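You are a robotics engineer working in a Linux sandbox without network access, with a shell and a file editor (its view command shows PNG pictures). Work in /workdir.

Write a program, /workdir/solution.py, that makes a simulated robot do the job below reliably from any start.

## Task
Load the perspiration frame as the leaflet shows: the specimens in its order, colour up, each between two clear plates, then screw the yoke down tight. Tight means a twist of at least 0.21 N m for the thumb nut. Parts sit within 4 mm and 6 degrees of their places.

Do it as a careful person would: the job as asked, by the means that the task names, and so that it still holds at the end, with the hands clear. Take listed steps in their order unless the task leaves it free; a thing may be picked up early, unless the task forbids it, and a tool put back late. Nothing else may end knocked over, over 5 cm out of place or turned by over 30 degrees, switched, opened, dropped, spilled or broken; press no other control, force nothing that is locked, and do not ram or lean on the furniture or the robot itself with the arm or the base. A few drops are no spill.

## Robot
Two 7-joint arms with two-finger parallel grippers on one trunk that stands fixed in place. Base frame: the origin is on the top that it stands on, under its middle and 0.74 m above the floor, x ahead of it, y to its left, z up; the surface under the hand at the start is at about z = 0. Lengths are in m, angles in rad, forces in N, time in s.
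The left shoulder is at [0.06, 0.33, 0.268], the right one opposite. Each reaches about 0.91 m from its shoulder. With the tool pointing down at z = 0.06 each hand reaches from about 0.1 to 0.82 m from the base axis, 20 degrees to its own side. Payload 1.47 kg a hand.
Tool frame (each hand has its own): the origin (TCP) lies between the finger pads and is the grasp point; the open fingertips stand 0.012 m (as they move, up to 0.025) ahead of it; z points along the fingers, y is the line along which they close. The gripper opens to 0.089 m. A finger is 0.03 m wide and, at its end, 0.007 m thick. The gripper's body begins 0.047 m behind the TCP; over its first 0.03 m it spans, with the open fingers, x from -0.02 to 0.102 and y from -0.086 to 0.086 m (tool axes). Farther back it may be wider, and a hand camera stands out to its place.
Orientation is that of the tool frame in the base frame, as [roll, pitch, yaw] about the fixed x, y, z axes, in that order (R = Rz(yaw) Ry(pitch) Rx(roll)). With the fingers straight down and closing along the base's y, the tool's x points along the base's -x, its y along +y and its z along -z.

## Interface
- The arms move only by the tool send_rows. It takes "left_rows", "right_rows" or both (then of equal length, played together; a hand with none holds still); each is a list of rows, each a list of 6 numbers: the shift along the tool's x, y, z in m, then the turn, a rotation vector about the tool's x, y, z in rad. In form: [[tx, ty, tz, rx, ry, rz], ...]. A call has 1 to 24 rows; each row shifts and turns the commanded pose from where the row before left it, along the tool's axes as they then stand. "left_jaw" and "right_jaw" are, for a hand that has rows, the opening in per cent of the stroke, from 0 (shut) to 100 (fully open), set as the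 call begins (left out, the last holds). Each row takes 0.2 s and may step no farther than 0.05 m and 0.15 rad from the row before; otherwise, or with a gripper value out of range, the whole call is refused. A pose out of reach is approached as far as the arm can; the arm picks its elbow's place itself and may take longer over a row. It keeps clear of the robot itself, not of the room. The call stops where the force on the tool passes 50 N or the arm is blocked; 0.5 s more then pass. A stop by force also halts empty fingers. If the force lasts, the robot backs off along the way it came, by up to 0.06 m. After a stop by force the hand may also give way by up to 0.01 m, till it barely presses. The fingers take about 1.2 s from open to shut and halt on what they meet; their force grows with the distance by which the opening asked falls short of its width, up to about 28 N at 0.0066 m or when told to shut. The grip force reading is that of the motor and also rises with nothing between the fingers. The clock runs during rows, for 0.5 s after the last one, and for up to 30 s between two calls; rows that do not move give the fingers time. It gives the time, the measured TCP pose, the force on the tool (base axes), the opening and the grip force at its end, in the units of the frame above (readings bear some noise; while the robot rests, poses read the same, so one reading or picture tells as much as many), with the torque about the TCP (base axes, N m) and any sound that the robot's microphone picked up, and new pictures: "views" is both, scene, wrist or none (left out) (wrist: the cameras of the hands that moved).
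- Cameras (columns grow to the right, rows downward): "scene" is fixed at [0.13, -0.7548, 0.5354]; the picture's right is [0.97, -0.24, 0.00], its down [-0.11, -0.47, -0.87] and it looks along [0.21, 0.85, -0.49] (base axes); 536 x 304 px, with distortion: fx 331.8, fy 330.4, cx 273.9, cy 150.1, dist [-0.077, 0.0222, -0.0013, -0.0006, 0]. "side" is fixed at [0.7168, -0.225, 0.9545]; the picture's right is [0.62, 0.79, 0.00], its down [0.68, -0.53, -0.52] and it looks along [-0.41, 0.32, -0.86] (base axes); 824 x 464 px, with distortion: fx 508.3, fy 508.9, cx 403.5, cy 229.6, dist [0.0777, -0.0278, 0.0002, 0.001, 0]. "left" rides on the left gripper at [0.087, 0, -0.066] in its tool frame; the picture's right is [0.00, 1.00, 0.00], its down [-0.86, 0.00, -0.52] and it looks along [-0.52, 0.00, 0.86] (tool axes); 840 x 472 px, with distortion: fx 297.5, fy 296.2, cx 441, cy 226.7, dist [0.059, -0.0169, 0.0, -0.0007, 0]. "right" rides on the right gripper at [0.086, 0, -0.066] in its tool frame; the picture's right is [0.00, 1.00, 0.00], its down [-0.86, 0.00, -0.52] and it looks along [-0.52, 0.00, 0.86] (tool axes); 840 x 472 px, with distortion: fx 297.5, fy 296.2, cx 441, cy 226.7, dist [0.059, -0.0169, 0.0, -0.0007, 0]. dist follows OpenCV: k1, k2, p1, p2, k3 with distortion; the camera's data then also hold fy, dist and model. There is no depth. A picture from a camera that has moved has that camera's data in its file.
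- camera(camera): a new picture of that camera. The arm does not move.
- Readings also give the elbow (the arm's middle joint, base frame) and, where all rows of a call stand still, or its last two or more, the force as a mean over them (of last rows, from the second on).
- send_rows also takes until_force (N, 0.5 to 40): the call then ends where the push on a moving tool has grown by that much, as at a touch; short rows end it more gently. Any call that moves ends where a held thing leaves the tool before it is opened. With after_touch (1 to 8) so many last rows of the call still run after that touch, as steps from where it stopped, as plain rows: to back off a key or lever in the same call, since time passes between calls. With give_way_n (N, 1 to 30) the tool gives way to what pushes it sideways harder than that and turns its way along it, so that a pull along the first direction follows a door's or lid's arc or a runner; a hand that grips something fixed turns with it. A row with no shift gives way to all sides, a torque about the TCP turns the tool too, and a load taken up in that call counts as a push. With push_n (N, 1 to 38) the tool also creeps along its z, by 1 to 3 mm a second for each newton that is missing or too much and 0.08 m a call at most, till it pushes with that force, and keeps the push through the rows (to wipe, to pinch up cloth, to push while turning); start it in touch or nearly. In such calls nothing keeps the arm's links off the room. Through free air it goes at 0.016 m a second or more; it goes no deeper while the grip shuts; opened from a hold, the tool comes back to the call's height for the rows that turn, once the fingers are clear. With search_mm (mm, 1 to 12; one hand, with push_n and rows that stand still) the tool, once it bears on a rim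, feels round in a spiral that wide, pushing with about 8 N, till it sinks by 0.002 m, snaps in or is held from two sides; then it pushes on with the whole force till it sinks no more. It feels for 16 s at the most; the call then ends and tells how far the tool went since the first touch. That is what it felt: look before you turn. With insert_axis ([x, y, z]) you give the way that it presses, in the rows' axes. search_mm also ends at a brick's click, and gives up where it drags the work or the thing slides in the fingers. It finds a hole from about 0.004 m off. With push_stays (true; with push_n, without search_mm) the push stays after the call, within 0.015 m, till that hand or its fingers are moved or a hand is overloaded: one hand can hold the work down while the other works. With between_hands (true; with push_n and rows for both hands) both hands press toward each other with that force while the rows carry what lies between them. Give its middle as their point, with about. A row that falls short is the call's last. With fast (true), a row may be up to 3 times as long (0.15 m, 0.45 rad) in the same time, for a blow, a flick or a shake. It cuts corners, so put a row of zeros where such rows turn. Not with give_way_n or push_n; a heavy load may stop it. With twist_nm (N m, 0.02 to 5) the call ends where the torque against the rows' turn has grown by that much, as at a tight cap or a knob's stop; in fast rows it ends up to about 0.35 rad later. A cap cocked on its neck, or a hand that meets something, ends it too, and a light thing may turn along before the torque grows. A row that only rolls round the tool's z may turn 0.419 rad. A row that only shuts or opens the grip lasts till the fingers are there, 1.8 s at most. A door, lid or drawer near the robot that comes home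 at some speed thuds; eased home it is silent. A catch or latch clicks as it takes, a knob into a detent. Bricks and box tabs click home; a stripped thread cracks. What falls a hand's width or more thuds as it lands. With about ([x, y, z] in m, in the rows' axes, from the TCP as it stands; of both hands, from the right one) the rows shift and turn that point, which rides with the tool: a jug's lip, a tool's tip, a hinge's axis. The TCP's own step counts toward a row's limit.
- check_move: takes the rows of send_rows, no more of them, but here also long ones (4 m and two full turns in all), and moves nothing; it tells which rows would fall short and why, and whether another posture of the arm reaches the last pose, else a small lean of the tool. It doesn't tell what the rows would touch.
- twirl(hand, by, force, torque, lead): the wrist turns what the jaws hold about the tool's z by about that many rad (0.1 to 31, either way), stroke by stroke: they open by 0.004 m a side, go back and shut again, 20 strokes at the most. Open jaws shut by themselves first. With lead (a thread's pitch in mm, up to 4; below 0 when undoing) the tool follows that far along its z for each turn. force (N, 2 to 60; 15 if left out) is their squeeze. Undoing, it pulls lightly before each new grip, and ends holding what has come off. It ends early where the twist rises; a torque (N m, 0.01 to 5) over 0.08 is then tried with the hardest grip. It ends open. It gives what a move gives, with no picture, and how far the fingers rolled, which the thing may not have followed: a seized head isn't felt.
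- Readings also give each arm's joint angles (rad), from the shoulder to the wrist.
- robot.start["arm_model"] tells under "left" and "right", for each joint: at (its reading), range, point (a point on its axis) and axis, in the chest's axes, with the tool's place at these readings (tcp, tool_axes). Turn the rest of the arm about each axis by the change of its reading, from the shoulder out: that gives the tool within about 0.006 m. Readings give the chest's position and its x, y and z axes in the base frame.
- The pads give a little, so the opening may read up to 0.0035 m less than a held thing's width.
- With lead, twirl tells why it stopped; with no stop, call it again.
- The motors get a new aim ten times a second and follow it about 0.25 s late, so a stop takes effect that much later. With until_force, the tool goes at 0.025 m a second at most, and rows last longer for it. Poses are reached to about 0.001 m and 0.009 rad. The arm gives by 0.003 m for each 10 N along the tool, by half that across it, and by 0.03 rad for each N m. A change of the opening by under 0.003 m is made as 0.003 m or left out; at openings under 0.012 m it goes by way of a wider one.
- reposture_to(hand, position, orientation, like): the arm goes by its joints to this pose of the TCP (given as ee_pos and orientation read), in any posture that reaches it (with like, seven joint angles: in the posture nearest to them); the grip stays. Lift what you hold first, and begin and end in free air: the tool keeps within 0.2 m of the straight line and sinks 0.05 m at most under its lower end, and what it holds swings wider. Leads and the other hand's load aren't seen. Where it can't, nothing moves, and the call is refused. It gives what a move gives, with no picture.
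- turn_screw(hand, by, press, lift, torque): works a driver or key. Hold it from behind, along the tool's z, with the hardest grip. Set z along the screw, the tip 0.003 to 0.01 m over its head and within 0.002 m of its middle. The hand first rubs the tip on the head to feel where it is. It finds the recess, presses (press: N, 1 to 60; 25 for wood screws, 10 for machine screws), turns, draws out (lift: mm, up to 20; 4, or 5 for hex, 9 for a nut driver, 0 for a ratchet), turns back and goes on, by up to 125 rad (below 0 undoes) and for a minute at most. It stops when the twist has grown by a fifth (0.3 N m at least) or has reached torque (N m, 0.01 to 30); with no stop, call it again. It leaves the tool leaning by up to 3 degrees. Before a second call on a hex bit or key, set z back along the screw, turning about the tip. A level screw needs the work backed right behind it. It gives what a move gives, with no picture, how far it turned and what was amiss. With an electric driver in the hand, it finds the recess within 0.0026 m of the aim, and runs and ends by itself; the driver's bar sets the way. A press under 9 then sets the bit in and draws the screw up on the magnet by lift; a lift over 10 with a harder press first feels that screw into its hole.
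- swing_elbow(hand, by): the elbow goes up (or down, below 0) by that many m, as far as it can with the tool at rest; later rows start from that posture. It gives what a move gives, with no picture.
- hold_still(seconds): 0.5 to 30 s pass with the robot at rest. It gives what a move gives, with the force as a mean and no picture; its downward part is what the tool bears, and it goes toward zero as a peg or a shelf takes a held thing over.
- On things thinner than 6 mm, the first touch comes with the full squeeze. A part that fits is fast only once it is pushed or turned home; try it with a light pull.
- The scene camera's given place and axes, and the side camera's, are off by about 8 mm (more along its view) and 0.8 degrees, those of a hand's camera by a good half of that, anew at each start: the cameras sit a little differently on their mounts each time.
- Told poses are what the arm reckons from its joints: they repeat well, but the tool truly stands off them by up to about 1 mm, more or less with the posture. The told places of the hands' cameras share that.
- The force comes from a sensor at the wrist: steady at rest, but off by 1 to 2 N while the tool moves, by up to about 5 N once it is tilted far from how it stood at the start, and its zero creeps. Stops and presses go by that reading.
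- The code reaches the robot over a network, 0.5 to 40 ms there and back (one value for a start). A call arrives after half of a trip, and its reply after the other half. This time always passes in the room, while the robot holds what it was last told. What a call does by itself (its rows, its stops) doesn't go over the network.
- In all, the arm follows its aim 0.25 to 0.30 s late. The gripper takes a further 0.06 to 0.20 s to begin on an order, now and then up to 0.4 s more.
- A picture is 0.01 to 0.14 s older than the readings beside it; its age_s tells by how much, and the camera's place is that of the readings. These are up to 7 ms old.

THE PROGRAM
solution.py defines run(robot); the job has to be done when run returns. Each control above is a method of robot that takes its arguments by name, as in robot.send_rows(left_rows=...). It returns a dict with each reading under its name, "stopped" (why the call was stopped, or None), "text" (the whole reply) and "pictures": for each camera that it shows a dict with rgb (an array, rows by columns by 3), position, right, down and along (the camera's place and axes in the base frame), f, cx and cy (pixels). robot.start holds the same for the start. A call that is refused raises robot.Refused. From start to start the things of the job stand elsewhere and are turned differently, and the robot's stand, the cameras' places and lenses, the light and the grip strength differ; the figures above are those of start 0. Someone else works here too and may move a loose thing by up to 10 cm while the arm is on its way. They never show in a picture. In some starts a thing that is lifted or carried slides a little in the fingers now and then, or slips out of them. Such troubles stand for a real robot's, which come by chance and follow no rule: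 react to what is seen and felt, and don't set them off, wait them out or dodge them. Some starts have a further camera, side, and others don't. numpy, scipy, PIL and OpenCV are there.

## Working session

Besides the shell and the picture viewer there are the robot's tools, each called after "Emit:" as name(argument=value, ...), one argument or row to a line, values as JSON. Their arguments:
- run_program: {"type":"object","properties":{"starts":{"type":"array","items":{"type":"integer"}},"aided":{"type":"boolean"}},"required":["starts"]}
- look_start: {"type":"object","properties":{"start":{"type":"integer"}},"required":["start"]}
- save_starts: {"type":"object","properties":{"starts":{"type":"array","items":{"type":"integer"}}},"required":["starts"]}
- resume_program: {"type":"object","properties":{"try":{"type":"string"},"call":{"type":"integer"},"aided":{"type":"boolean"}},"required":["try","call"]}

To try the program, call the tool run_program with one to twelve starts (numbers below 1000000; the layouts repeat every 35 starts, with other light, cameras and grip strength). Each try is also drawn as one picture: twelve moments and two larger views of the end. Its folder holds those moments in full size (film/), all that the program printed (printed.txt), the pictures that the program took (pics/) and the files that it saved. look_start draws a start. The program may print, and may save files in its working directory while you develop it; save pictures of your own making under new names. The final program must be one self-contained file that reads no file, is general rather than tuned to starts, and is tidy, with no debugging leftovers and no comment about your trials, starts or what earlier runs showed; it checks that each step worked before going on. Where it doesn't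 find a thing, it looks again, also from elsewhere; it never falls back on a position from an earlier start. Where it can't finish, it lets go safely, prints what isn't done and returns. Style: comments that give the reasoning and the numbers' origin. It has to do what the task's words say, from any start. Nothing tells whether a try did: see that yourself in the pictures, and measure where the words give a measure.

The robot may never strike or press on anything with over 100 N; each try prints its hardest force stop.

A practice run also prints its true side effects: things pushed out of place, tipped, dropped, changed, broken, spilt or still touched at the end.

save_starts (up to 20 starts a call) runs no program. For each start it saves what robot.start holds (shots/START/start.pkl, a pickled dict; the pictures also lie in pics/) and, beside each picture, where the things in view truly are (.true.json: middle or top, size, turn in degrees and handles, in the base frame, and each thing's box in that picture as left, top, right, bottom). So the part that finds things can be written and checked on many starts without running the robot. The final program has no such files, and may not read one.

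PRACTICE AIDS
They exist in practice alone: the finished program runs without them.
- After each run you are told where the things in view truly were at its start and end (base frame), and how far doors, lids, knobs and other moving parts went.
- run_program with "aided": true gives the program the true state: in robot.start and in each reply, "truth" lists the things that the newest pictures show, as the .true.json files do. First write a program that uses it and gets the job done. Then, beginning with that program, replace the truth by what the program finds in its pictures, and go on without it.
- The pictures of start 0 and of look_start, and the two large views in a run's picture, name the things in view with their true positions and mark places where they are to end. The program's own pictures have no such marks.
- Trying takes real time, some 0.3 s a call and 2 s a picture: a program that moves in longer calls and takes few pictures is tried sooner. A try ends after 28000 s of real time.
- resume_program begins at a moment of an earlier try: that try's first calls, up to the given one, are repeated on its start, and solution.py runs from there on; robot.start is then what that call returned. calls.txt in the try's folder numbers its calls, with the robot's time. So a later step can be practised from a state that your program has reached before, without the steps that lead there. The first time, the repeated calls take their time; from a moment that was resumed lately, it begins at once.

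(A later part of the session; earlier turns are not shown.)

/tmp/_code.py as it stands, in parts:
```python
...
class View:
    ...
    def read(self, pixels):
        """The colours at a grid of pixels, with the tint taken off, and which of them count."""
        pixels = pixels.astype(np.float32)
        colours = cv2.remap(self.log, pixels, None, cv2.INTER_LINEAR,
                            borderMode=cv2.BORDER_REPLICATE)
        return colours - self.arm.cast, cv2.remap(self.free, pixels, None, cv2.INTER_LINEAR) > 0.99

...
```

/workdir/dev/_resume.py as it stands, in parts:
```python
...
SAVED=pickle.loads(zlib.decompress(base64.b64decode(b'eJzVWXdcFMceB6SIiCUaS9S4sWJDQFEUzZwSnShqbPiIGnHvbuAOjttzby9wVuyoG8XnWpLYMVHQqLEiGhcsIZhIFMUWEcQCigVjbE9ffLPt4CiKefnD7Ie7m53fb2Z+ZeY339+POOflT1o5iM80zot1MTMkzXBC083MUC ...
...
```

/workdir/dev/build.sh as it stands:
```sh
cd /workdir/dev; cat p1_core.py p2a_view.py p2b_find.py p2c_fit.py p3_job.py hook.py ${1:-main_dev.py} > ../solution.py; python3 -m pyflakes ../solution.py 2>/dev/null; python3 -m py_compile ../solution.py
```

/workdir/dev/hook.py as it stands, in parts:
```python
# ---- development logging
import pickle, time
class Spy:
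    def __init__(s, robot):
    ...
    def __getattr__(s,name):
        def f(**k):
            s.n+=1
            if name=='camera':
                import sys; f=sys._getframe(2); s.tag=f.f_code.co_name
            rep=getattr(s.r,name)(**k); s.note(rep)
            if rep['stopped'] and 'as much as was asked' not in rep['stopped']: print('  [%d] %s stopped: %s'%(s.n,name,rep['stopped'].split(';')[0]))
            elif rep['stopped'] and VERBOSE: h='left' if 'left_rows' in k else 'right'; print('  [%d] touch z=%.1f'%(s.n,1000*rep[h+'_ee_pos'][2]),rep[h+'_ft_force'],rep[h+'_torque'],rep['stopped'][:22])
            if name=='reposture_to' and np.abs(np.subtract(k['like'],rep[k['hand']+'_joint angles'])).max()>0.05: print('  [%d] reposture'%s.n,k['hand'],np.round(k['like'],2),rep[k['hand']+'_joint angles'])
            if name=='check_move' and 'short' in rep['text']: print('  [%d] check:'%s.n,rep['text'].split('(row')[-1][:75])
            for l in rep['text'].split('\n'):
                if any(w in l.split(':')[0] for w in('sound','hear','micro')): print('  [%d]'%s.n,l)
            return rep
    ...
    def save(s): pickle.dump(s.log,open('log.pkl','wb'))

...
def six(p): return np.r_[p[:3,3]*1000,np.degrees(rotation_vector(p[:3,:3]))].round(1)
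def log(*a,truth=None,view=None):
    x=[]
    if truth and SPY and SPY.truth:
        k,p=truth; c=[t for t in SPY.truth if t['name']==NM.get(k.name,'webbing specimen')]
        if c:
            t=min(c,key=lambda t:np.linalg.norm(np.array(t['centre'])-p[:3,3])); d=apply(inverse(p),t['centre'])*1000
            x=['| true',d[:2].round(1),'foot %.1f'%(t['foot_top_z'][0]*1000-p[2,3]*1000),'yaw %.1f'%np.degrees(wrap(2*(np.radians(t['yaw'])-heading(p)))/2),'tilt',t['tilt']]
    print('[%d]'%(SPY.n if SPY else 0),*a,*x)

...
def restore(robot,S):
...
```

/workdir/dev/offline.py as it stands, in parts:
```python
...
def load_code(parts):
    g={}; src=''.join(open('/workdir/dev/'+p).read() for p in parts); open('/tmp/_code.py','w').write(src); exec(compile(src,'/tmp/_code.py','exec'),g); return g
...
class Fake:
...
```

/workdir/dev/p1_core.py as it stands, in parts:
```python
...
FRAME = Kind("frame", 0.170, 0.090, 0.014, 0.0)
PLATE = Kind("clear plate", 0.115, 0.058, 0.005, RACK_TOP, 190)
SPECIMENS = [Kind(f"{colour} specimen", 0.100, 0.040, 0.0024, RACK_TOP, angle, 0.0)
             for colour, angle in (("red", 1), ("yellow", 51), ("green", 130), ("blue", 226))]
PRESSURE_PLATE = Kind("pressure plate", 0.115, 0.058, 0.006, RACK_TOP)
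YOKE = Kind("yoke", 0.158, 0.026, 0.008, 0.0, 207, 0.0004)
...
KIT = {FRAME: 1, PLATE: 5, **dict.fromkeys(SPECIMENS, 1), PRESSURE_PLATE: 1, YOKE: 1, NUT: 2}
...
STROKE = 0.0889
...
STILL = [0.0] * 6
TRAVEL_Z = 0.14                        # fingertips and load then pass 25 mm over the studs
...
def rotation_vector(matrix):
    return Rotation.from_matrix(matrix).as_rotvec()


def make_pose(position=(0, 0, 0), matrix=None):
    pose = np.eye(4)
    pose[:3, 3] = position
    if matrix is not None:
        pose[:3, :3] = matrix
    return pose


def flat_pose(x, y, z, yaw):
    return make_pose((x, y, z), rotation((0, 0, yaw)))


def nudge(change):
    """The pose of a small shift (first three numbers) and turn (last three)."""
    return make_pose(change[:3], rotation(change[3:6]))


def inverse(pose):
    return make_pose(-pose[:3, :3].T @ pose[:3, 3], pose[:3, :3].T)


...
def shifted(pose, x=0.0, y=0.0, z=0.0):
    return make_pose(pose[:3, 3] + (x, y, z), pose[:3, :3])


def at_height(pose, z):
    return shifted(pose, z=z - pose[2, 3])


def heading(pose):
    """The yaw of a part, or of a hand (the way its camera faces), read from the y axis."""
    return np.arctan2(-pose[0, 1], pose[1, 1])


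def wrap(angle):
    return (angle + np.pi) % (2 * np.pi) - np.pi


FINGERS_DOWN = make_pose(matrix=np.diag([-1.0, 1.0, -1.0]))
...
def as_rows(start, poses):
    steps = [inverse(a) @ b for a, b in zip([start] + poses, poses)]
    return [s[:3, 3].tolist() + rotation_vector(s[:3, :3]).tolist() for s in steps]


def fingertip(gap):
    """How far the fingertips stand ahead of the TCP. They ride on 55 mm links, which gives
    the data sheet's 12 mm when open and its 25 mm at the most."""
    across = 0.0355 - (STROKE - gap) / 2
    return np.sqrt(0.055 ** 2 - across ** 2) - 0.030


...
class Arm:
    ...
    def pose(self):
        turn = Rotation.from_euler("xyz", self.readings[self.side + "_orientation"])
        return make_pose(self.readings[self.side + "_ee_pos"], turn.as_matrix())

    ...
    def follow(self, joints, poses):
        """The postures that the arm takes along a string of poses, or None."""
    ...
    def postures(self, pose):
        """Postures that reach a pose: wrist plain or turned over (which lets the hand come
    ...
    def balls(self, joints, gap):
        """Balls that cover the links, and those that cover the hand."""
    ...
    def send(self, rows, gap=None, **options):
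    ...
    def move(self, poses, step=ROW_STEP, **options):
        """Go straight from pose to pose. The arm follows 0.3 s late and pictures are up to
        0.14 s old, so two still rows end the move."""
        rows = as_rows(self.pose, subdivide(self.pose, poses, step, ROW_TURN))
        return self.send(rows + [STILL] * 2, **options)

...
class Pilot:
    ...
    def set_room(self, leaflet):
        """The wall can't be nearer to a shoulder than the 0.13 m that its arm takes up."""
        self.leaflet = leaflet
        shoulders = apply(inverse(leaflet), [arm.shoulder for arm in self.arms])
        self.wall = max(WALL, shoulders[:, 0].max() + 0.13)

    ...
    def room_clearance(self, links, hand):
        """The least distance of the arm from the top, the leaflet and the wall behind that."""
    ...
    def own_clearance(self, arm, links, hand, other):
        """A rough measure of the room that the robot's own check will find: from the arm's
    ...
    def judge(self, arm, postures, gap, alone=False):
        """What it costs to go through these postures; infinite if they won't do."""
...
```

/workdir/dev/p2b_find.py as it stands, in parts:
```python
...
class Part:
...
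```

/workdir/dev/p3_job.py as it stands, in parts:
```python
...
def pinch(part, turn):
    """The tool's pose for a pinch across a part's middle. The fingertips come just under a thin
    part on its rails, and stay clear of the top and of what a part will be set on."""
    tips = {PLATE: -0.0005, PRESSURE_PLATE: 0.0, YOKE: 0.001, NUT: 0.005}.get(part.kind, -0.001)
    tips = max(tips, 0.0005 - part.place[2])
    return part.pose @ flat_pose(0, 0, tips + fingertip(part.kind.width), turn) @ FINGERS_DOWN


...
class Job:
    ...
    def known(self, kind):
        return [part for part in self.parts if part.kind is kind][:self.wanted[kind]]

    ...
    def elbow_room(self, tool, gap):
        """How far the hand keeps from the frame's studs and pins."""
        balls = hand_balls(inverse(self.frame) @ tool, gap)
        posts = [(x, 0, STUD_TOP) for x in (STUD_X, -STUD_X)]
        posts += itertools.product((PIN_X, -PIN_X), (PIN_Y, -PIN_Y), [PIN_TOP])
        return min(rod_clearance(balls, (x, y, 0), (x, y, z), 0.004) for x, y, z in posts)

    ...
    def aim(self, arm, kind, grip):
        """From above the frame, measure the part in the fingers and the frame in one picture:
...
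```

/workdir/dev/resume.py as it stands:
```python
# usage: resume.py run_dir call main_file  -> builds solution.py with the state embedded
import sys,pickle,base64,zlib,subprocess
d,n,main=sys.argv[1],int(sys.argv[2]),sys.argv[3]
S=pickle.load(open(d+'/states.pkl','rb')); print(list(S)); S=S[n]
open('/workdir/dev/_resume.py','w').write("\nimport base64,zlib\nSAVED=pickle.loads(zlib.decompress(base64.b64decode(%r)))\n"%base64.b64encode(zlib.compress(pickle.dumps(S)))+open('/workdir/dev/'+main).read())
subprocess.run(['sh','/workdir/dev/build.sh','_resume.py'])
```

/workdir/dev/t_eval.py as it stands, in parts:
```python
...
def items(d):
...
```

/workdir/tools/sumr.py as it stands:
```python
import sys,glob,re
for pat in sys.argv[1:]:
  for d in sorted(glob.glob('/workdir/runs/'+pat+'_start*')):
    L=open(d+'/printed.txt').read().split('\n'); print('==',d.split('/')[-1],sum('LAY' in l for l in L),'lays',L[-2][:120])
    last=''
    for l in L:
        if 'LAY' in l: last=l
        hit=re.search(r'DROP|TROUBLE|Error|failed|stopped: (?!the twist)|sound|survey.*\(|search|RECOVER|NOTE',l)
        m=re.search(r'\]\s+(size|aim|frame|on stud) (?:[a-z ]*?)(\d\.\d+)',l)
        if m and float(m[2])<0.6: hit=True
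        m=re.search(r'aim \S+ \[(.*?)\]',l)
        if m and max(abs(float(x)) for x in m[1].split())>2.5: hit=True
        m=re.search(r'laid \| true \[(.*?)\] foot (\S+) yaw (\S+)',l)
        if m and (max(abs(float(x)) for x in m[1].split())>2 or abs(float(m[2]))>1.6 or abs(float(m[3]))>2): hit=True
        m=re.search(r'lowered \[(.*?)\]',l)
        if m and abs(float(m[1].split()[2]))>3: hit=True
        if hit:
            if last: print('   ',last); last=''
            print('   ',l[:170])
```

```bash
cd /workdir; sed -i 's/PLATE = Kind("clear plate", 0.115, 0.058, 0.005, RACK_TOP, 190)/PLATE = Kind("clear plate", 0.115, 0.058, 0.005, RACK_TOP, 190, 0.0004)/; s/PRESSURE_PLATE = Kind("pressure plate", 0.115, 0.058, 0.006, RACK_TOP)/PRESSURE_PLATE = Kind("pressure plate", 0.115, 0.058, 0.006, RACK_TOP, None, 0.0004)/' dev/p1_core.py
python3 - <<'E'
p='/workdir/dev/hook.py'; s=open(p).read()
s=s.replace("import pickle, time\n","import pickle, time, builtins\ndef say(*a):\n    with open('log.txt','a') as f: builtins.print(*a,file=f)\n")
s=s.replace(" print('  ["," say('  [").replace("    print('[%d]'","    say('[%d]'")
open(p,'w').write(s)
p='/workdir/dev/t_show.py'; s=open(p).read()
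s=s.replace("open(d+'/printed.txt')","open(d+'/log.txt' if os.path.exists(d+'/log.txt') else d+'/printed.txt')")
open(p,'w').write(s)
p='/workdir/tools/sumr.py'; s=open(p).read()
s=s.replace("L=open(d+'/printed.txt').read().split('\\n')","L=(open(d+'/log.txt').read()+open(d+'/printed.txt').read()).split('\\n')")
open(p,'w').write(s)
E
grep -n "print" dev/hook.py
cat > dev/r7.py <<'E'

def run(robot):
    robot,job=restore(robot,SAVED); arm=job.pilot.arms[0]; arm.load=PLATE; job.stack=FRAME.thickness
    try:
        grip=make_pose((0,0,fingertip(.058)-.0005),FINGERS_DOWN[:3,:3])
        tq=lambda: np.array(arm.readings['left_torque'])
        for dx,dy in ((0,0),(1.5,0),(-1.5,0),(2.5,0),(-2.5,0),(0,1.5),(0,-1.5),(0,2.5),(0,-2.5)):
            held,ok=job.aim(arm,PLATE,grip); grip=held if held is not None else grip
            turn=np.pi*np.rint(wrap(heading(arm.pose)-heading(job.frame))/np.pi)
            seat=job.frame@flat_pose(0,0,0,turn)@make_pose((dx/1000,dy/1000,0)); R=seat[:3,:3].T
            say('--- offset',dx,dy)
            line=at_height(seat,0)@make_pose((0,-dy/1000,0))
            arm.move([at_height(line,.098)@inverse(grip)]); arm.move([at_height(line,.093)@inverse(grip)])
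            top=.093
            if dy: arm.move([at_height(line,.066)@inverse(grip)],step=.003); top=.063; arm.move([at_height(seat,top)@inverse(grip)])
            f0,t0=arm.force,tq()
            for z in np.arange(top-.0012,top-.012,-.0012):
                goal=at_height(seat,z); arm.move([goal@inverse(grip)])
                f,t=R@(arm.force-f0),R@(tq()-t0)
                say('z %.1f'%(z*1000),six(inverse(goal)@arm.pose@grip),f,t)
                if f[2]>2 or np.abs(t).max()>.12: break
            arm.move([shifted(arm.pose,z=.102-(arm.pose@grip)[2,3])],step=.01)
    finally: robot.save()
E
python3 -c "
import pickle; print(list(pickle.load(open('/workdir/runs/021_start5/states.pkl','rb'))))"; sed -n 48,53p runs/021_start5/calls.txt | cut -c1-150
```

```text
5:    with open('log.txt','a') as f: builtins.print(*a,file=f)
33:np.set_printoptions(precision=2,suppress=True,linewidth=200)
[77, 100, 155]
48 98.9 s check_move
49 102.7 s send_rows
50 102.8 s camera
51 104.1 s send_rows
52 105.5 s send_rows
53 108.1 s send_rows
```

```bash
cd /workdir; python3 dev/resume.py runs/021_start5 155 r7.py
```

```text
[77, 100, 155]
```

Emit:
resume_program(
  try="021_start5",
  call=50,
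  aided=true,
)

```text
start 5: the program ran to its end; ended at 218 s after 95 calls; force stops 0; side effects: pf plate4 is still touched; picture: runs/022_start5/film.png
truly, at the start (base frame, m): frame base middle [0.401, 0.127, 0.045], turned -179.0 degrees; acrylic plate middle [0.212, 0.216, 0.015], turned -3.0 degrees; webbing specimen middle [0.222, -0.245, 0.013], turned -24.0 degrees; acrylic plate middle [0.217, 0.306, 0.015], turned -3.0 degrees; webbing specimen middle [0.28, -0.111, 0.013], turned -24.0 degrees; acrylic plate middle [0.221, 0.396, 0.015], turned -3.0 degrees; webbing specimen middle [0.192, -0.312, 0.013], turned -24.0 degrees; acrylic plate middle [0.44, 0.376, 0.015], turned -7.0 degrees; webbing specimen middle [0.251, -0.178, 0.013], turned -24.0 degrees; acrylic plate middle [0.45, 0.465, 0.015], turned -7.0 degrees; pressure plate middle [0.429, 0.286, 0.023], turned -7.0 degrees; yoke bar middle [0.443, -0.06, 0.004], turned -10.0 degrees; thumb nut middle [0.113, 0.079, 0.008], turned -80.0 degrees; thumb nut middle [0.418, -0.198, 0.008], turned -78.0 degrees; leaflet middle [0.648, -0.045, 0.133], turned -93.0 degrees; plate rest middle [0.44, 0.376, 0.006], turned -97.0 degrees
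truly, at the end (base frame, m): frame base middle [0.401, 0.127, 0.045], turned -179.0 degrees; acrylic plate middle [0.212, 0.216, 0.015], turned -3.0 degrees; webbing specimen middle [0.222, -0.245, 0.013], turned -24.0 degrees; acrylic plate middle [0.217, 0.306, 0.015], turned -3.0 degrees; webbing specimen middle [0.28, -0.111, 0.013], turned -24.0 degrees; acrylic plate middle [0.221, 0.396, 0.015], turned -3.0 degrees; webbing specimen middle [0.192, -0.312, 0.013], turned -24.0 degrees; acrylic plate middle [0.44, 0.376, 0.015], turned -7.0 degrees; webbing specimen middle [0.251, -0.178, 0.013], turned -24.0 degrees; acrylic plate middle [0.401, 0.131, 0.102], turned 1.0 degrees; pressure plate middle [0.429, 0.286, 0.023], turned -7.0 degrees; yoke bar middle [0.443, -0.06, 0.004], turned -10.0 degrees; thumb nut middle [0.113, 0.079, 0.008], turned -80.0 degrees; thumb nut middle [0.418, -0.198, 0.008], turned -78.0 degrees; plate rest middle [0.44, 0.376, 0.006], turned -97.0 degrees; plate rest middle [0.217, 0.306, 0.006], turned -93.0 degrees
```

```bash
cd /workdir; cut -c1-150 runs/022_start5/log.txt
```

```text
[1]   aim 0.94 [-1.9  0.8 -1.2 -0.2  0.5 -0.1] | true [-0.9 -0.9] foot -0.4 yaw 0.5 tilt 1
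[1]   frame 1.0 [-0.2  0.   0.1] | true [0.1 0.5] foot 0.0 yaw -0.4 tilt 0
--- offset 0 0
z 91.8 [-0.5 -0.   0.1  0.2  0.4  0.1] [-0.41 -0.49 -0.4 ] [ 0.08 -0.06 -0.01]
z 90.6 [-0.4 -0.1 -0.3  0.3 -0.2  0.1] [-0.3  -0.09 -0.2 ] [ 0.03 -0.04 -0.01]
z 89.4 [ 0.5  0.  -0.3 -0.2 -0.2  0.1] [-0.3   0.01 -0.2 ] [ 0.01 -0.05 -0.01]
z 88.2 [-0.6 -0.2 -0.2 -0.3  0.3  0.1] [-0.5   0.11 -0.2 ] [-0.01 -0.08 -0.01]
z 87.0 [ 0.4  0.   1.1  0.3 -0.2 -0.5] [-0.7  -0.18 -0.3 ] [ 0.03 -0.1  -0.01]
z 85.8 [ 0.3  0.  -0.6 -0.2  0.3  0.2] [-0.41 -0.39 -0.4 ] [ 0.06 -0.05 -0.01]
z 84.6 [-0.7 -0.1  0.5  0.3 -0.1  0.3] [-0.4  -0.19 -0.2 ] [ 0.04 -0.05 -0.01]
z 83.4 [ 0.3  0.1 -0.5 -0.2 -0.1 -0.2] [-0.51 -0.59 -0.3 ] [ 0.09 -0.08 -0.01]
z 82.2 [-0.3 -0.   0.  -0.2 -0.1 -0.2] [-0.61 -0.28 -0.1 ] [ 0.05 -0.1  -0.01]
[14]   aim 0.92 [ 0.  -0.   0.  -0.1  0.  -0. ] | true [-0.2 -0.5] foot -0.3 yaw -0.2 tilt 0
[14]   frame 1.0 [0.2 0.  0. ] | true [-0.   0.5] foot 0.0 yaw -0.5 tilt 0
--- offset 1.5 0
z 91.8 [-0.8 -0.5  0.6 -0.4 -0.1 -0.4] [ 0.19 -0.21  0.5 ] [0.03 0.03 0.  ]
z 90.6 [ 1.1 -0.2 -0.   0.1 -0.1  0.2] [0.2  0.09 0.1 ] [-0.02  0.03  0.  ]
z 89.4 [-0.4  0.5 -0.2  0.1  0.3 -0.4] [ 0.1 -0.1  0. ] [ 0.02 -0.    0.  ]
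z 88.2 [-0.4 -0.6 -0.5  0.1 -0.1  0.3] [ 0.1 -0.1  0.2] [0.02 0.01 0.  ]
z 87.0 [-0.   0.7  0.9  0.1 -0.1  0.3] [-1.41 -0.26  0.2 ] [0.03 0.04 0.  ]
z 85.8 [ 0.4 -0.2 -0.5 -0.3 -0.2 -0.2] [-0.6  -0.18  0.2 ] [0.03 0.02 0.  ]
z 84.6 [ 0.1 -0.  -0.2  0.   0.3  0.2] [ 0.1 -0.1  0.2] [ 0.02 -0.    0.  ]
z 83.4 [ 0.2 -0.1 -0.   0.1 -0.1 -0.4] [-0.4  -0.09  0.  ] [ 0.01 -0.03  0.  ]
z 82.2 [ 0.1  0.   0.1 -0.4 -0.1  0.2] [-0.2   0.01  0.  ] [-0.01 -0.02  0.  ]
[27]   aim 0.94 [-0.   0.   0.  -0.1 -0.  -0. ] | true [-0.1 -0.5] foot -0.6 yaw 0.3 tilt 0
[27]   frame 1.0 [-0.1 -0.2 -0. ] | true [0.  0.6] foot 0.0 yaw -0.4 tilt 0
--- offset -1.5 0
z 91.8 [-0.1 -0.8  0.2  0.1 -0.1  0.2] [ 0.11  0.3  -0.1 ] [-0.04  0.01 -0.01]
z 90.6 [-0.2  0.5 -0.   0.1 -0.1  0.1] [0.2  0.09 0.2 ] [-0.02  0.03  0.  ]
z 89.4 [-0.3  0.4  0.1  0.1  0.6 -0.4] [0.1 0.2 1.1] [ 0.    0.07 -0.01]
z 88.2 [-0.6  0.1  1.5 -0.2  0.3  0.2] [ 0.38 -0.81  4.6 ] [-0.    0.29  0.04]
[35]   aim 0.97 [ 0.  0.  0. -0.  0.  0.] | true [-0.1 -0.5] foot 0.0 yaw 0.5 tilt 0
[35]   frame 1.0 [ 0.1 -0.2  0. ] | true [-0.1  0.8] foot 0.0 yaw -0.4 tilt 0
--- offset 2.5 0
z 91.8 [-0.1  0.3 -0.8  0.3 -0.  -0.4] [-0.1  0.1  0.1] [-0.   -0.01  0.  ]
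z 90.6 [-0.1 -0.1  0.2 -0.3 -0.1  0.2] [-0.  -0.1 -0.2] [0.01 0.01 0.  ]
z 89.4 [-0.6 -0.1  0.5  0.3  0.5  0.2] [-0.9   0.02  0.2 ] [ 0.03 -0.01  0.01]
z 88.2 [-0.6 -0.2  1.1 -0.3 -0.2  0.2] [-2.41 -0.34  2.5 ] [ 0.03 -0.09 -0.01]
[43]   aim 0.94 [-0. -0. -0.  0. -0. -0.] | true [ 0.  -0.5] foot -0.1 yaw 0.4 tilt 0
[43]   frame 1.0 [0.2 0.1 0. ] | true [-0.2  0.7] foot 0.0 yaw -0.5 tilt 0
--- offset -2.5 0
z 91.8 [0.3 0.5 0.1 0.2 0.  0.1] [-0.11 -0.2   0.  ] [ 0.03 -0.02  0.  ]
z 90.6 [-0.7  0.4 -0.3 -0.2 -0.1  0.1] [-0.1 -0.1 -0.1] [ 0.02 -0.01  0.  ]
z 89.4 [-0.  -0.7  0.6 -0.1  0.2  0.1] [-0.5   0.01  2.1 ] [ 0.04  0.14 -0.02]
[50]   aim 0.94 [ 0.  0.  0. -0. -0.  0.] | true [-0.4 -1.1] foot -0.2 yaw 0.4 tilt 1
[50]   frame 1.0 [-0.7  0.2  0. ] | true [0.4 0.5] foot 0.0 yaw -0.5 tilt 0
--- offset 0 1.5
z 61.8 [-0.6 -0.3  0.3  0.   0.2  0. ] [-0.2   0.11  0.1 ] [-0.02 -0.03  0.  ]
z 60.6 [ 0.2  0.4  0.4 -0.4 -0.2  0.1] [-0.5  -0.19  0.3 ] [ 0.02 -0.07  0.  ]
z 59.4 [-0.5  0.1 -0.3  0.   0.3 -0.4] [0.  0.  0.6] [0.   0.01 0.  ]
z 58.2 [ 0.6  0.3 -0.   0.1 -0.2  0. ] [-0.4   0.01  0.5 ] [-0.04 -0.06 -0.01]
z 57.0 [ 0.   0.1 -0.3  0.   0.2  0. ] [-0.1  0.   0.3] [-0.   -0.01  0.  ]
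z 55.8 [-0.2  0.1  0.9  0.   0.2  0. ] [-0.3   0.11  0.2 ] [-0.01 -0.04  0.  ]
z 54.6 [-0.1  0.1 -0.9  0.1 -0.3  0. ] [-0.21 -0.19  0.6 ] [ 0.03 -0.02  0.  ]
z 53.4 [-0.2 -0.   0.2 -0.4  0.2 -0. ] [ 0.1 -0.1  0.3] [0.01 0.01 0.  ]
z 52.2 [-0.1 -0.  -0.1  0.1 -0.3  0. ] [-0.2   0.01  0.4 ] [ 0.01 -0.02  0.  ]
[65]   aim 0.96 [-0.  0.  0. -0.  0.  0.] | true [ 0.2 -0.6] foot -0.3 yaw 0.5 tilt 1
[65]   frame 1.0 [ 0.4  0.  -0.1] | true [0.  0.5] foot 0.0 yaw -0.4 tilt 0
--- offset 0 -1.5
z 61.8 [0.5 0.8 0.8 0.  0.1 0.1] [0.01 0.3  0.3 ] [-0.04 -0.02  0.  ]
z 60.6 [-0.6 -0.2 -0.1  0.   0.2  0.1] [-0.29  0.51  0.5 ] [-0.   -0.03 -0.02]
z 59.4 [ 0.2  0.3  0.8  0.1 -0.2 -0. ] [-0.57  1.31  1.7 ] [-0.01  0.02 -0.07]
z 58.2 [-0.3  0.5  0.7 -0.4 -0.1 -0.2] [0.59 3.49 3.5 ] [-0.07 -0.01 -0.01]
[75]   aim 0.94 [ 0. -0. -0. -0. -0. -0.] | true [ 0.2 -0.3] foot -0.7 yaw -0.3 tilt 0
[75]   frame 1.0 [ 0.  -0.2 -0. ] | true [-0.   0.7] foot 0.0 yaw -0.4 tilt 0
--- offset 0 2.5
z 61.8 [-0.1 -0.3  0.3  0.1 -0.3 -0. ] [0.2 0.2 0.1] [-0.04  0.04  0.  ]
z 60.6 [ 0.  -0.1 -0.9  0.   0.3 -0.1] [ 0.4  -0.01  0.1 ] [-0.01  0.06  0.  ]
z 59.4 [ 0.  -0.1  0.3  0.1 -0.3 -0.1] [ 0.3  -0.01  0.  ] [0.   0.04 0.  ]
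z 58.2 [-0.4 -0.7  0.7 -0.5  0.2 -0.1] [-0.25 -1.89  1.4 ] [-0.03  0.03 -0.03]
z 57.0 [-0.  -0.7  1.1  0.2  0.1 -0. ] [-0.32 -4.79  4.1 ] [ 0.02 -0.01 -0.04]
[86]   aim 0.94 [ 0.  0. -0.  0. -0.  0.] | true [-0.6 -0.7] foot -0.9 yaw 0.6 tilt 1
[86]   frame 1.0 [-0.1  0.1  0. ] | true [0.1 0.5] foot 0.0 yaw -0.4 tilt 0
--- offset 0 -2.5
z 61.8 [ 0.6 -0.2  0.2  0.2 -0.1  0. ] [ 0.21  0.3  -0.2 ] [-0.05  0.03  0.  ]
z 60.6 [-0.7  0.6  0.2  0.2 -0.1  0. ] [0.2 0.2 0. ] [ 0.02  0.06 -0.02]
z 59.4 [-0.   0.4  1.1 -0.3  0.1 -0. ] [-0.95  2.22  1.8 ] [ 0.03 -0.   -0.03]
z 58.2 [-0.3  1.3  1.4 -0.3  0.1 -0. ] [0.19 3.5  4.  ] [-0.01 -0.02  0.01]
```

```bash
cd /workdir; cat > dev/r7.py <<'E'

def run(robot):
    robot,job=restore(robot,SAVED); arm=job.pilot.arms[0]; arm.load=PLATE; job.stack=FRAME.thickness
    try:
        home=at_height(arm.pose,.17)
        def err(goal): return six(inverse(goal)@arm.pose)
        for mode in ('plain','correct','integrate','half','plain4'):
            arm.move([shifted(home,z=.01)]); arm.move([home]); say('---',mode,err(home)); cmd=arm.pose; goal=home
            for k in range(10):
                d=.004 if mode=='plain4' else .0012
                prev,goal=goal,shifted(goal,z=-d)
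                if mode.startswith('plain'): arm.send(as_rows(prev,[goal])+[STILL]*2)
                elif mode=='correct': arm.move([goal])
                elif mode=='half':
                    e=inverse(prev)@arm.pose; h=prev@nudge(.4*np.r_[e[:3,3],rotation_vector(e[:3,:3])]); arm.send(as_rows(h,[goal])+[STILL]*2)
                else: arm.send(as_rows(prev,[goal]))
                say(err(goal),arm.force,arm.joints)
        for k in range(4):
            arm.send([STILL]*3); say('still',err(goal),arm.force)
        for k in range(5):
            arm.send([[.0003,0,0,0,0,0]]+[STILL]*2); say('x+.3',err(goal),arm.force)
        for k in range(5):
            arm.send([[-.0003,0,0,0,0,0]]+[STILL]*2); say('x-.3',err(goal),arm.force)
        for k in range(5):
            arm.send([[0,.0003,0,0,0,0]]+[STILL]*2); say('y+.3',err(goal),arm.force)
        for k in range(5):
            arm.send([[0,-.0003,0,0,0,0]]+[STILL]*2); say('y-.3',err(goal),arm.force)
    finally: robot.save()
E
python3 dev/resume.py runs/021_start5 155 r7.py
```

```text
[77, 100, 155]
```

Emit:
resume_program(
  try="021_start5",
  call=50,
)

```text
start 5: the program ran to its end; ended at 199 s after 84 calls; force stops 0; side effects: pf plate4 is still touched; picture: runs/023_start5/film.png
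truly, at the start (base frame, m): frame base middle [0.401, 0.127, 0.045], turned -179.0 degrees; acrylic plate middle [0.212, 0.216, 0.015], turned -3.0 degrees; webbing specimen middle [0.222, -0.245, 0.013], turned -24.0 degrees; acrylic plate middle [0.217, 0.306, 0.015], turned -3.0 degrees; webbing specimen middle [0.28, -0.111, 0.013], turned -24.0 degrees; acrylic plate middle [0.221, 0.396, 0.015], turned -3.0 degrees; webbing specimen middle [0.192, -0.312, 0.013], turned -24.0 degrees; acrylic plate middle [0.44, 0.376, 0.015], turned -7.0 degrees; webbing specimen middle [0.251, -0.178, 0.013], turned -24.0 degrees; acrylic plate middle [0.45, 0.465, 0.015], turned -7.0 degrees; pressure plate middle [0.429, 0.286, 0.023], turned -7.0 degrees; yoke bar middle [0.443, -0.06, 0.004], turned -10.0 degrees; thumb nut middle [0.113, 0.079, 0.008], turned -80.0 degrees; thumb nut middle [0.418, -0.198, 0.008], turned -78.0 degrees; leaflet middle [0.648, -0.045, 0.133], turned -93.0 degrees; plate rest middle [0.44, 0.376, 0.006], turned -97.0 degrees
truly, at the end (base frame, m): frame base middle [0.401, 0.127, 0.045], turned -179.0 degrees; acrylic plate middle [0.212, 0.216, 0.015], turned -3.0 degrees; webbing specimen middle [0.222, -0.245, 0.013], turned -24.0 degrees; acrylic plate middle [0.217, 0.306, 0.015], turned -3.0 degrees; webbing specimen middle [0.28, -0.111, 0.013], turned -24.0 degrees; acrylic plate middle [0.221, 0.396, 0.015], turned -3.0 degrees; webbing specimen middle [0.192, -0.312, 0.013], turned -24.0 degrees; acrylic plate middle [0.44, 0.376, 0.015], turned -7.0 degrees; webbing specimen middle [0.251, -0.178, 0.013], turned -24.0 degrees; acrylic plate middle [0.405, 0.126, 0.111], turned 2.0 degrees; pressure plate middle [0.429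, 0.286, 0.023], turned -7.0 degrees; yoke bar middle [0.443, -0.06, 0.004], turned -10.0 degrees; thumb nut middle [0.113, 0.079, 0.008], turned -80.0 degrees; thumb nut middle [0.418, -0.198, 0.008], turned -78.0 degrees; plate rest middle [0.44, 0.376, 0.006], turned -97.0 degrees; plate rest middle [0.217, 0.306, 0.006], turned -93.0 degrees
```

```bash
cd /workdir; cut -c1-75 runs/023_start5/log.txt
```

```text
--- plain [ 0.4  0.1 -0.2  0.   0.   0. ]
[ 0.1  0.1  0.3 -0.1 -0.1 -0. ] [ 0.5 -0.3 -0.4] [-0.06 -0.2   0.58  2.4   
[ 0.1 -0.   0.5 -0.1 -0.1 -0. ] [ 0.6 -0.5 -0.1] [-0.06 -0.2   0.58  2.4   
[ 0.1  0.   0.4 -0.1 -0.1 -0. ] [ 0.5 -0.5 -0.1] [-0.06 -0.2   0.58  2.41  
[ 0.1  0.   0.3 -0.1 -0.1 -0. ] [ 0.8 -0.7 -0.3] [-0.06 -0.19  0.58  2.41  
[ 0.2  0.1  0.4 -0.1 -0.1 -0. ] [ 0.9 -0.5 -0.4] [-0.06 -0.19  0.58  2.41  
[ 0.2  0.1  0.2 -0.1 -0.1 -0. ] [ 0.7 -0.4 -0.4] [-0.06 -0.19  0.58  2.41  
[-0.  -0.   0.2 -0.1 -0.1 -0. ] [ 0.8 -0.5 -0.1] [-0.06 -0.19  0.58  2.42  
[-0.2 -0.  -0.1 -0.1 -0.1 -0. ] [ 0.7 -0.3 -0.2] [-0.06 -0.18  0.58  2.42  
[-0.2 -0.1 -0.  -0.1 -0.1 -0. ] [ 0.8 -0.2 -0.2] [-0.06 -0.18  0.58  2.42  
[ 0.1  0.   0.  -0.1 -0.1 -0. ] [ 0.6 -0.3 -0.1] [-0.06 -0.18  0.58  2.42  
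--- correct [-0.2 -0.2  0.3 -0.1 -0.1 -0. ]
[-0.2 -0.2 -1.1 -0.1 -0.1 -0. ] [ 0.4 -0.4 -0.4] [-0.06 -0.2   0.58  2.4   
[-0.   0.9  0.7  0.6  0.4  0. ] [ 0.7 -0.3 -0.3] [-0.06 -0.2   0.58  2.41  
[ 0.1 -0.5 -0.2 -0.  -0.1 -0. ] [ 0.6 -0.7 -0.4] [-0.06 -0.2   0.58  2.41  
[ 0.3  0.6  0.4 -0.  -0.1 -0. ] [ 0.7 -0.6 -0.2] [-0.06 -0.19  0.58  2.41  
[ 0.1 -0.4 -0.5 -0.  -0.1 -0. ] [ 0.6 -0.5 -0.2] [-0.06 -0.19  0.58  2.41  
[ 0.4  0.6  0.5 -0.  -0.1 -0. ] [ 0.7 -0.2  0. ] [-0.06 -0.19  0.58  2.41  
[ 0.2 -0.2 -0.5  0.1  0.5  0. ] [ 0.8 -0.2 -0.4] [-0.06 -0.2   0.58  2.42  
[-0.5 -0.4  0.5  0.   0.   0. ] [ 0.7 -0.2 -0.4] [-0.06 -0.19  0.58  2.42  
[-0.3  0.6  0.2  0.   0.   0. ] [ 0.5 -0.1 -0.3] [-0.06 -0.18  0.58  2.42  
[ 0.4 -0.4 -0.6  0.   0.   0. ] [ 0.9 -0.3 -0.6] [-0.06 -0.18  0.58  2.42  
--- integrate [ 0.   0.  -0.1 -0.2 -0.1 -0. ]
[-0.1 -0.   0.1 -0.2 -0.2 -0. ] [ 0.4  0.  -0.1] [-0.05 -0.2   0.57  2.4   
[-0.3 -0.  -0.  -0.2 -0.2 -0. ] [ 0.6 -0.2 -0.4] [-0.05 -0.2   0.57  2.41  
[-0.3  0.1  0.1 -0.2 -0.2 -0. ] [ 0.8 -0.3 -0.4] [-0.05 -0.2   0.57  2.41  
[-0.2 -0.1  0.4 -0.2 -0.2 -0. ] [ 0.7 -0.6 -0.4] [-0.05 -0.19  0.57  2.41  
[-0.2  0.1  0.2 -0.2 -0.2 -0. ] [ 0.7 -0.4  0. ] [-0.05 -0.19  0.57  2.41  
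[-0.   0.2  0.3 -0.2 -0.2 -0. ] [ 1.  -0.6 -0.1] [-0.05 -0.19  0.57  2.41  
[-0.1 -0.   0.3 -0.2 -0.2 -0. ] [ 0.8 -0.4 -0.5] [-0.05 -0.19  0.57  2.42  
[ 0.2  0.   0.3 -0.2 -0.2 -0. ] [ 0.7 -0.4 -0.3] [-0.05 -0.18  0.57  2.42  
[ 0.1  0.1  0.2 -0.2 -0.2 -0. ] [ 0.6 -0.4  0.2] [-0.05 -0.18  0.57  2.42  
[-0.2  0.1  0.3 -0.2 -0.2 -0. ] [ 0.4 -0.2 -0.1] [-0.05 -0.18  0.58  2.42  
--- half [-0.3  0.1 -0.2 -0.2  0.2  0. ]
[-0.   0.3 -0.2 -0.2 -0.3 -0. ] [ 0.5 -0.4 -0.2] [-0.05 -0.2   0.57  2.4   
[-0.2  0.2 -0.2 -0.2 -0.3 -0. ] [ 0.7 -0.5 -0.3] [-0.05 -0.2   0.57  2.4   
[ 0.1  0.3 -0.1 -0.1  0.2  0. ] [ 0.6 -0.2 -0.4] [-0.05 -0.2   0.57  2.41  
[ 0.1  0.  -0.1 -0.1  0.2  0. ] [ 0.6 -0.3 -0.3] [-0.05 -0.2   0.57  2.41  
[ 0.1  0.1  0.  -0.1  0.2  0. ] [ 0.4  0.1 -0.7] [-0.05 -0.2   0.57  2.42  
[-0.3  0.1  0.4  0.3 -0.3 -0. ] [ 0.5 -0.2 -0.7] [-0.05 -0.18  0.57  2.41  
[-0.2 -0.   0.3  0.3 -0.3 -0. ] [ 0.6 -0.2 -0.6] [-0.05 -0.18  0.57  2.41  
[-0.1  0.1  0.4 -0.1  0.2  0. ] [ 0.3 -0.4 -0.4] [-0.05 -0.19  0.57  2.42  
[-0.3 -0.   0.3 -0.1  0.2  0. ] [ 0.4 -0.4 -0.3] [-0.05 -0.19  0.57  2.42  
[-0.2  0.  -1.  -0.1  0.2  0. ] [ 0.3 -0.5 -0.5] [-0.05 -0.19  0.57  2.42  
--- plain4 [-0.3 -0.4 -0.1 -0.1  0.2  0. ]
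[-0.   0.1 -0.3 -0.1  0.2  0. ] [ 0.6 -0.2 -0.6] [-0.04 -0.2   0.56  2.41  
[-0.2 -0.2 -0.3 -0.1  0.2  0. ] [ 0.4 -0.4 -0.4] [-0.04 -0.19  0.57  2.42  
[ 0.3  0.   0.3 -0.1  0.2  0. ] [ 0.6 -0.1 -0.3] [-0.05 -0.18  0.57  2.42  
[ 0.2 -0.3 -0.6 -0.1  0.2  0. ] [ 0.8 -0.2 -0.4] [-0.05 -0.18  0.57  2.43  
[ 0.5 -0.1 -0.3 -0.1  0.2  0. ] [ 0.9  0.  -0.5] [-0.05 -0.17  0.57  2.44  
[ 0.6  0.  -0.2 -0.1  0.2  0. ] [ 0.6 -0.1 -0.4] [-0.05 -0.15  0.58  2.44  
[-0.2  0.2 -0.3 -0.1  0.2  0. ] [ 0.3 -0.1 -0.3] [-0.05 -0.15  0.58  2.45  
[ 0.1  0.3 -0.1 -0.1  0.2  0. ] [ 0.3  0.  -0.5] [-0.05 -0.14  0.58  2.45  
[ 0.4  0.3  0.  -0.1  0.2  0. ] [ 0.5 -0.3 -0.5] [-0.05 -0.13  0.58  2.46  
[ 0.5  0.3 -0.4 -0.1  0.2  0. ] [ 0.3  0.2 -0.7] [-0.05 -0.12  0.58  2.46  
still [ 0.5  0.3 -0.4 -0.1  0.2  0. ] [ 0.4 -0.1 -0.8]
still [ 0.5  0.3 -0.4 -0.1  0.2  0. ] [ 0.4  0.  -0.7]
still [ 0.5  0.3 -0.4 -0.1  0.2  0. ] [ 0.4 -0.1 -0.8]
still [ 0.5  0.3 -0.4 -0.1  0.2  0. ] [ 0.4 -0.2 -0.8]
x+.3 [ 0.5  0.3 -0.4 -0.1  0.2  0. ] [ 0.4  0.  -0.8]
x+.3 [ 0.5  0.3 -0.4 -0.1  0.2  0. ] [ 0.2 -0.1 -0.8]
x+.3 [ 1.6  0.1 -0.3 -0.1  0.2  0. ] [ 0.4  0.1 -0.7]
x+.3 [ 1.6  0.1 -0.3 -0.1  0.2  0. ] [ 0.4  0.  -0.8]
x+.3 [ 1.6  0.1 -0.3 -0.1  0.2  0. ] [ 0.4  0.  -0.6]
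x-.3 [ 1.6  0.1 -0.3 -0.1  0.2  0. ] [ 0.4  0.1 -0.8]
x-.3 [ 1.6  0.1 -0.3 -0.1  0.2  0. ] [ 0.5  0.1 -0.6]
x-.3 [ 1.6  0.1 -0.3 -0.1  0.2  0. ] [ 0.3 -0.1 -0.7]
x-.3 [ 0.7  0.3  0.  -0.1  0.2  0. ] [ 0.4 -0.2 -0.6]
x-.3 [ 0.7  0.3  0.  -0.1  0.2  0. ] [ 0.5 -0.3 -0.7]
y+.3 [ 0.7  0.3  0.  -0.1  0.2  0. ] [ 0.3 -0.2 -0.6]
y+.3 [ 0.7  0.3  0.  -0.1  0.2  0. ] [ 0.4 -0.3 -0.9]
y+.3 [ 0.7  1.5 -0.1 -0.1  0.2  0. ] [ 0.3 -0.4 -0.7]
y+.3 [ 0.7  1.4 -0.1 -0.1  0.2  0. ] [ 0.4 -0.3 -0.8]
y+.3 [ 0.7  1.4  0.  -0.1  0.2  0. ] [ 0.5 -0.3 -0.8]
y-.3 [ 0.7  1.4  0.  -0.1  0.2  0. ] [ 0.5 -0.4 -0.8]
y-.3 [ 0.7  1.4  0.  -0.1  0.2  0. ] [ 0.5 -0.4 -0.8]
y-.3 [ 0.7  1.4  0.  -0.1  0.2  0. ] [ 0.5 -0.3 -0.8]
y-.3 [ 0.5  0.5 -0.9 -0.1  0.2  0. ] [ 0.4 -0.6 -0.7]
y-.3 [ 0.5  0.5 -0.9 -0.1  0.2  0. ] [ 0.3 -0.6 -0.7]
```

```bash
cd /workdir; grep -vE "size|aim|frame |lowered|low |calib " runs/021_start2/printed.txt | cut -c1-170 | tail -32; echo; sed -n '/LAY blue/,$p' runs/021_start3/printed.txt | cut -c1-170 | head -50
```

```text
[18] survey [0.56 0.06] [] True
[23]   read [[0.1, 0.0, 0.0, 0.0], [0.006, 0.0, 0.0, 0.079], [0.001, 0.103, 0.0, 0.0], [0.003, 0.001, 0.063, 0.0]]
[23] LAY clear plate
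[36] calibrated left 0.6114764757152169 [ 5.7  0.8 -6.5 -0.2  0.2 -0.1] [180.3 107.7   0.    0.    0.   54. ]
[59]   laid | true [-0.1 -0.5] foot 0.0 yaw 0.0 tilt 0
[59] LAY red specimen
[82]   laid | true [0.2 0.8] foot 0.0 yaw 0.1 tilt 0
[82] LAY clear plate
[105]   laid | true [-0.4 -0.1] foot 0.6 yaw 0.0 tilt 0
[105] LAY blue specimen
[128]   laid | true [0.5 0.6] foot -0.4 yaw -0.2 tilt 0
[128] LAY clear plate
[128]   reposture left [-1.8  -0.45  1.05  2.23 -2.72 -1.18  2.18]
[154]   laid | true [0.2 0.8] foot 0.2 yaw -0.0 tilt 0
[154]   reposture left [ 1.21 -0.72  0.06  2.65  0.05  1.22  1.04]
[180]   laid | true [0.2 0.6] foot 0.2 yaw 0.0 tilt 0
[180] LAY clear plate
[180]   reposture left [ 1.56 -0.45 -1.05  2.23  2.72 -1.18 -2.42]
[206]   laid | true [0.3 0.5] foot -0.2 yaw 0.0 tilt 0
[206] LAY green specimen
[206]   reposture left [ 1.23 -0.72 -0.06  2.65 -0.05  1.22  1.  ]
  [209] reposture left [ 1.23 -0.72 -0.06  2.65 -0.05  1.22  1.  ] [1.175, -0.723, -0.021, 2.646, -0.012, 1.216, 0.967]
[232]   laid | true [-0.1 -0.5] foot -0.2 yaw 0.1 tilt 0
[232] LAY clear plate
TROUBLE no clear plate is in reach
real 357

[123] LAY blue specimen
  [124] check:  9: joint 4 at its end (1 is at the shoulder); short by 0.019 m and 0.0 rad
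  [125] check:  9: the arm would meet the robot's body; short by 0.019 m and 0.0 rad; anot
  [126] check:  9: joint 4 at its end (1 is at the shoulder); short by 0.019 m and 0.0 rad
[126]   reposture right [ 1.   -1.32 -0.84  2.56 -0.82  1.72 -2.83]
  [130] check:  9: joint 2, 4 at its end (1 is at the shoulder); short by 0.018 m and 0.0 
  [131] check:  9: joint 2, 4 at its end (1 is at the shoulder); short by 0.018 m and 0.0 
  [132] check:  9: joint 2, 4 at its end (1 is at the shoulder); short by 0.018 m and 0.0 
  [133] check:  9: joint 2, 4 at its end (1 is at the shoulder); short by 0.018 m and 0.0 
  [134] check:  9: joint 2, 4 at its end (1 is at the shoulder); short by 0.018 m and 0.0 
  [135] check:  9: joint 2, 4 at its end (1 is at the shoulder); short by 0.018 m and 0.0 
[135]   reposture right [ 1.   -1.32 -0.85  2.56 -0.82  1.72  0.31]
  [138] reposture right [ 1.   -1.32 -0.85  2.56 -0.82  1.72  0.31] [0.937, -1.257, -0.833, 2.569, -0.785, 1.656, 0.264]
  [139] check:  9: the arm would meet the robot's body; short by 0.018 m and 0.0 rad; anot
  [140] check:  9: the arm would meet the robot's body; short by 0.018 m and 0.0 rad; anot
  [141] check:  9: the arm would meet the robot's body; short by 0.018 m and 0.0 rad; anot
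  [142] check:  9: the arm would meet the robot's body; short by 0.018 m and 0.0 rad; anot
  [143] check:  9: the arm would meet the robot's body; short by 0.018 m and 0.0 rad; anot
  [144] check:  9: the arm would meet the robot's body; short by 0.018 m and 0.0 rad; anot
  [145] check:  9: the arm would meet the robot's body; short by 0.018 m and 0.0 rad; anot
  [146] check:  9: the arm would meet the robot's body; short by 0.018 m and 0.0 rad; anot
  [147] check:  9: the arm would meet the robot's body; short by 0.018 m and 0.0 rad; anot
  [148] check:  9: the arm would meet the robot's body; short by 0.018 m and 0.0 rad; anot
  [149] check:  9: the arm would meet the robot's body; short by 0.018 m and 0.0 rad; anot
  [150] check:  9: the arm would meet the robot's body; short by 0.018 m and 0.0 rad; anot
[150]   reposture right [ 0.92 -0.35 -0.98  2.22  2.82 -1.14 -0.16]
[156]   size blue specimen 1.0 [-8.4 -8.1  2.5 -0.2 -0.2 -1.1] | true [-0.3  2.2] foot -2.5 yaw 1.1 tilt 0
[158]   size blue specimen 0.94 [ 0.9  0.5  1.3 -0.3  0.4  0.2] | true [-1.2  1.7] foot -1.3 yaw 0.9 tilt 0
[160]   low [-0.2  0.3  0.1 -0.1 -0.1  0.1]
  [165] send_rows stopped: stopped in row 4 (right hand): the held thing left the tool
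[168]   DROPPED [ 279.3 -232.6  140.2 -179.9    0.2    0.2] | true [-1.4 -1. ] foot 19.0 yaw 0.1 tilt 0
TROUBLE the blue specimen has slipped out of the fingers
real 248
```

```bash
cd /workdir; python3 - <<'E'
import pickle,numpy as np
T=pickle.load(open('tools/allt.pkl','rb'))
print(type(T), list(T)[:3] if isinstance(T,dict) else len(T))
sh={'L':np.array([.06,.33]),'R':np.array([.06,-.33])}
for s in sorted(T):
    t=T[s]; t=list(t.values()) if isinstance(t,dict) else t
    out=[]
    for o in t:
        if o['name'] in('leaflet',) or 'rest' in o['name'] or 'rack' in o['name']: continue
        c=np.array(o['centre'][:2]); r={k:np.linalg.norm(c-p) for k,p in sh.items()}
        ok=[k for k in r if .225<r[k]<.70]
        if not ok or o['name']=='frame base' and len(ok)<2: out.append(f"{o['name'].split()[-1][:5]} L{r['L']:.2f} R{r['R']:.2f}")
    print(s,'; '.join(out))
E
```

```text
<class 'dict'> [0, 1, 2]
0 plate L0.17 R0.70; plate L0.17 R0.78
1 plate L0.16 R0.71; speci L0.73 R0.21
2 plate L0.15 R0.73; plate L0.20 R0.82
3 speci L0.73 R0.16; speci L0.81 R0.22
4 speci L0.87 R0.79; speci L0.92 R0.87; speci L0.82 R0.72; nut L0.72 R0.76
5 plate L0.17 R0.74
6 plate L0.19 R0.73; plate L0.21 R0.81
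7 plate L0.20 R0.78
8 
9 
10 speci L0.80 R0.75; speci L0.87 R0.82
11 plate L0.18 R0.75
12 plate L0.16 R0.77; plate L0.22 R0.86
13 plate L0.19 R0.73
14 plate L0.17 R0.75; plate L0.21 R0.83
15 base L0.22 R0.49; plate L0.17 R0.77
16 plate L0.17 R0.75; plate L0.22 R0.84
17 plate L0.17 R0.76
18 
19 plate L0.15 R0.75; plate L0.21 R0.84
20 bar L0.80 R0.17
21 base L0.19 R0.62; plate L0.18 R0.79
22 plate L0.73 R0.88; plate L0.87 R0.77
23 plate L0.17 R0.73
24 base L0.54 R0.20
25 plate L0.16 R0.73; plate L0.20 R0.82
26 base L0.17 R0.62; plate L0.13 R0.78; plate L0.22 R0.87
27 plate L0.16 R0.75; plate L0.20 R0.83
28 base L0.21 R0.50
29 base L0.19 R0.54
30 plate L0.20 R0.76
31 
32 base L0.57 R0.22; speci L0.75 R0.19; speci L0.82 R0.22
33 plate L0.19 R0.70
34 speci L0.76 R0.18
```

```bash
cd /workdir; cat > dev/t_plan.py <<'E'
import sys,time; sys.path.insert(0,'/workdir/dev')
from offline import *
g=load_code(['p1_core.py','p2a_view.py','p2b_find.py','p2c_fit.py','p3_job.py','hook.py']); globals().update({k:v for k,v in g.items() if k[0]!='_'})
g['say']=print
def job_from(d,key=None):
    S=pickle.load(open(d+'/states.pkl','rb')); S=S[key or list(S)[-1]]
    st=dict(S['start']); r=Fake(st); r.Refused=ValueError
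    for c,p in st['pictures'].items(): pass
    job=Job(r); K={k.name:k for k in KIT}
    job.pilot.arms[0].readings.update(S['readings'])
    job.wanted={K[k]:v for k,v in S['wanted'].items()}; job.parts=[Part(K[k],p,s) for k,p,s in S['parts']]
    vars(job).update(S['attrs']); job.pilot.set_room(S['leaflet'])
    for a,(m,c,t) in zip(job.pilot.arms,S['arms']): a.mount,a.calibrated,a.cast=m,c,t
    return job
def explain(P,arm,poses,gap):
    for q in arm.postures(poses[-1]):
        f=arm.follow(q,poses[::-1])
        if f is None: print('   ',q,'no follow'); continue
        other=np.vstack(P.other(arm).balls(P.other(arm).joints,STROKE))[:1]
        sl=[np.minimum(x-arm.low,arm.high-x) for x in f]; b=[arm.balls(x,gap) for x in f]
        print('   ',q,'slack',np.min(sl,0).min().round(2),np.min(sl,0).argmin()+1,'room %.3f own %.3f'%(min(P.room_clearance(*x) for x in b),min(P.own_clearance(arm,*x,other) for x in b)),'cost %.2f'%P.judge(arm,f,gap,True))
if __name__=='__main__':
    for d,kind in(('runs/021_start2',PLATE),):
        job=job_from(d); P=job.pilot; print(P.arms[0].low,P.arms[0].high,six(P.leaflet),P.wall)
        for part in job.known(kind):
            print(six(part.pose))
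            for turn in(0,np.pi):
                print(' turn',turn,job.elbow_room(pinch(part,turn),.072)); explain(P,P.arms[0],[at_height(pinch(part,turn),TRAVEL_Z),pinch(part,turn)],.072)
E
python3 dev/t_plan.py
```

```text
[-3.05 -2.02 -3.05 -0.05 -3.05 -1.66 -3.05] [3.05 2.06 3.05 3.16 3.05 3.11 3.05] [556.5  56.1   0.    0.    0.    4. ] 0.23
[206.5 470.6  12.    0.    0.    0. ]
 turn 0 0.23067163760056156
    [-1.8   0.09  1.1   2.67  2.95 -0.44 -0.53] slack -0.49 5 room 0.138 own 0.063 cost inf
    [ 0.26  0.09 -1.1   2.67 -2.95 -0.44 -1.  ] slack -0.49 5 room 0.138 own 0.063 cost inf
 turn 3.141592653589793 0.23067163760056156
    [-1.8   0.09  1.1   2.67  2.95 -0.44  2.62] slack -0.49 5 room 0.138 own 0.079 cost inf
    [ 0.26  0.09 -1.1   2.67 -2.95 -0.44  2.14] slack -0.49 5 room 0.138 own 0.078 cost inf
```

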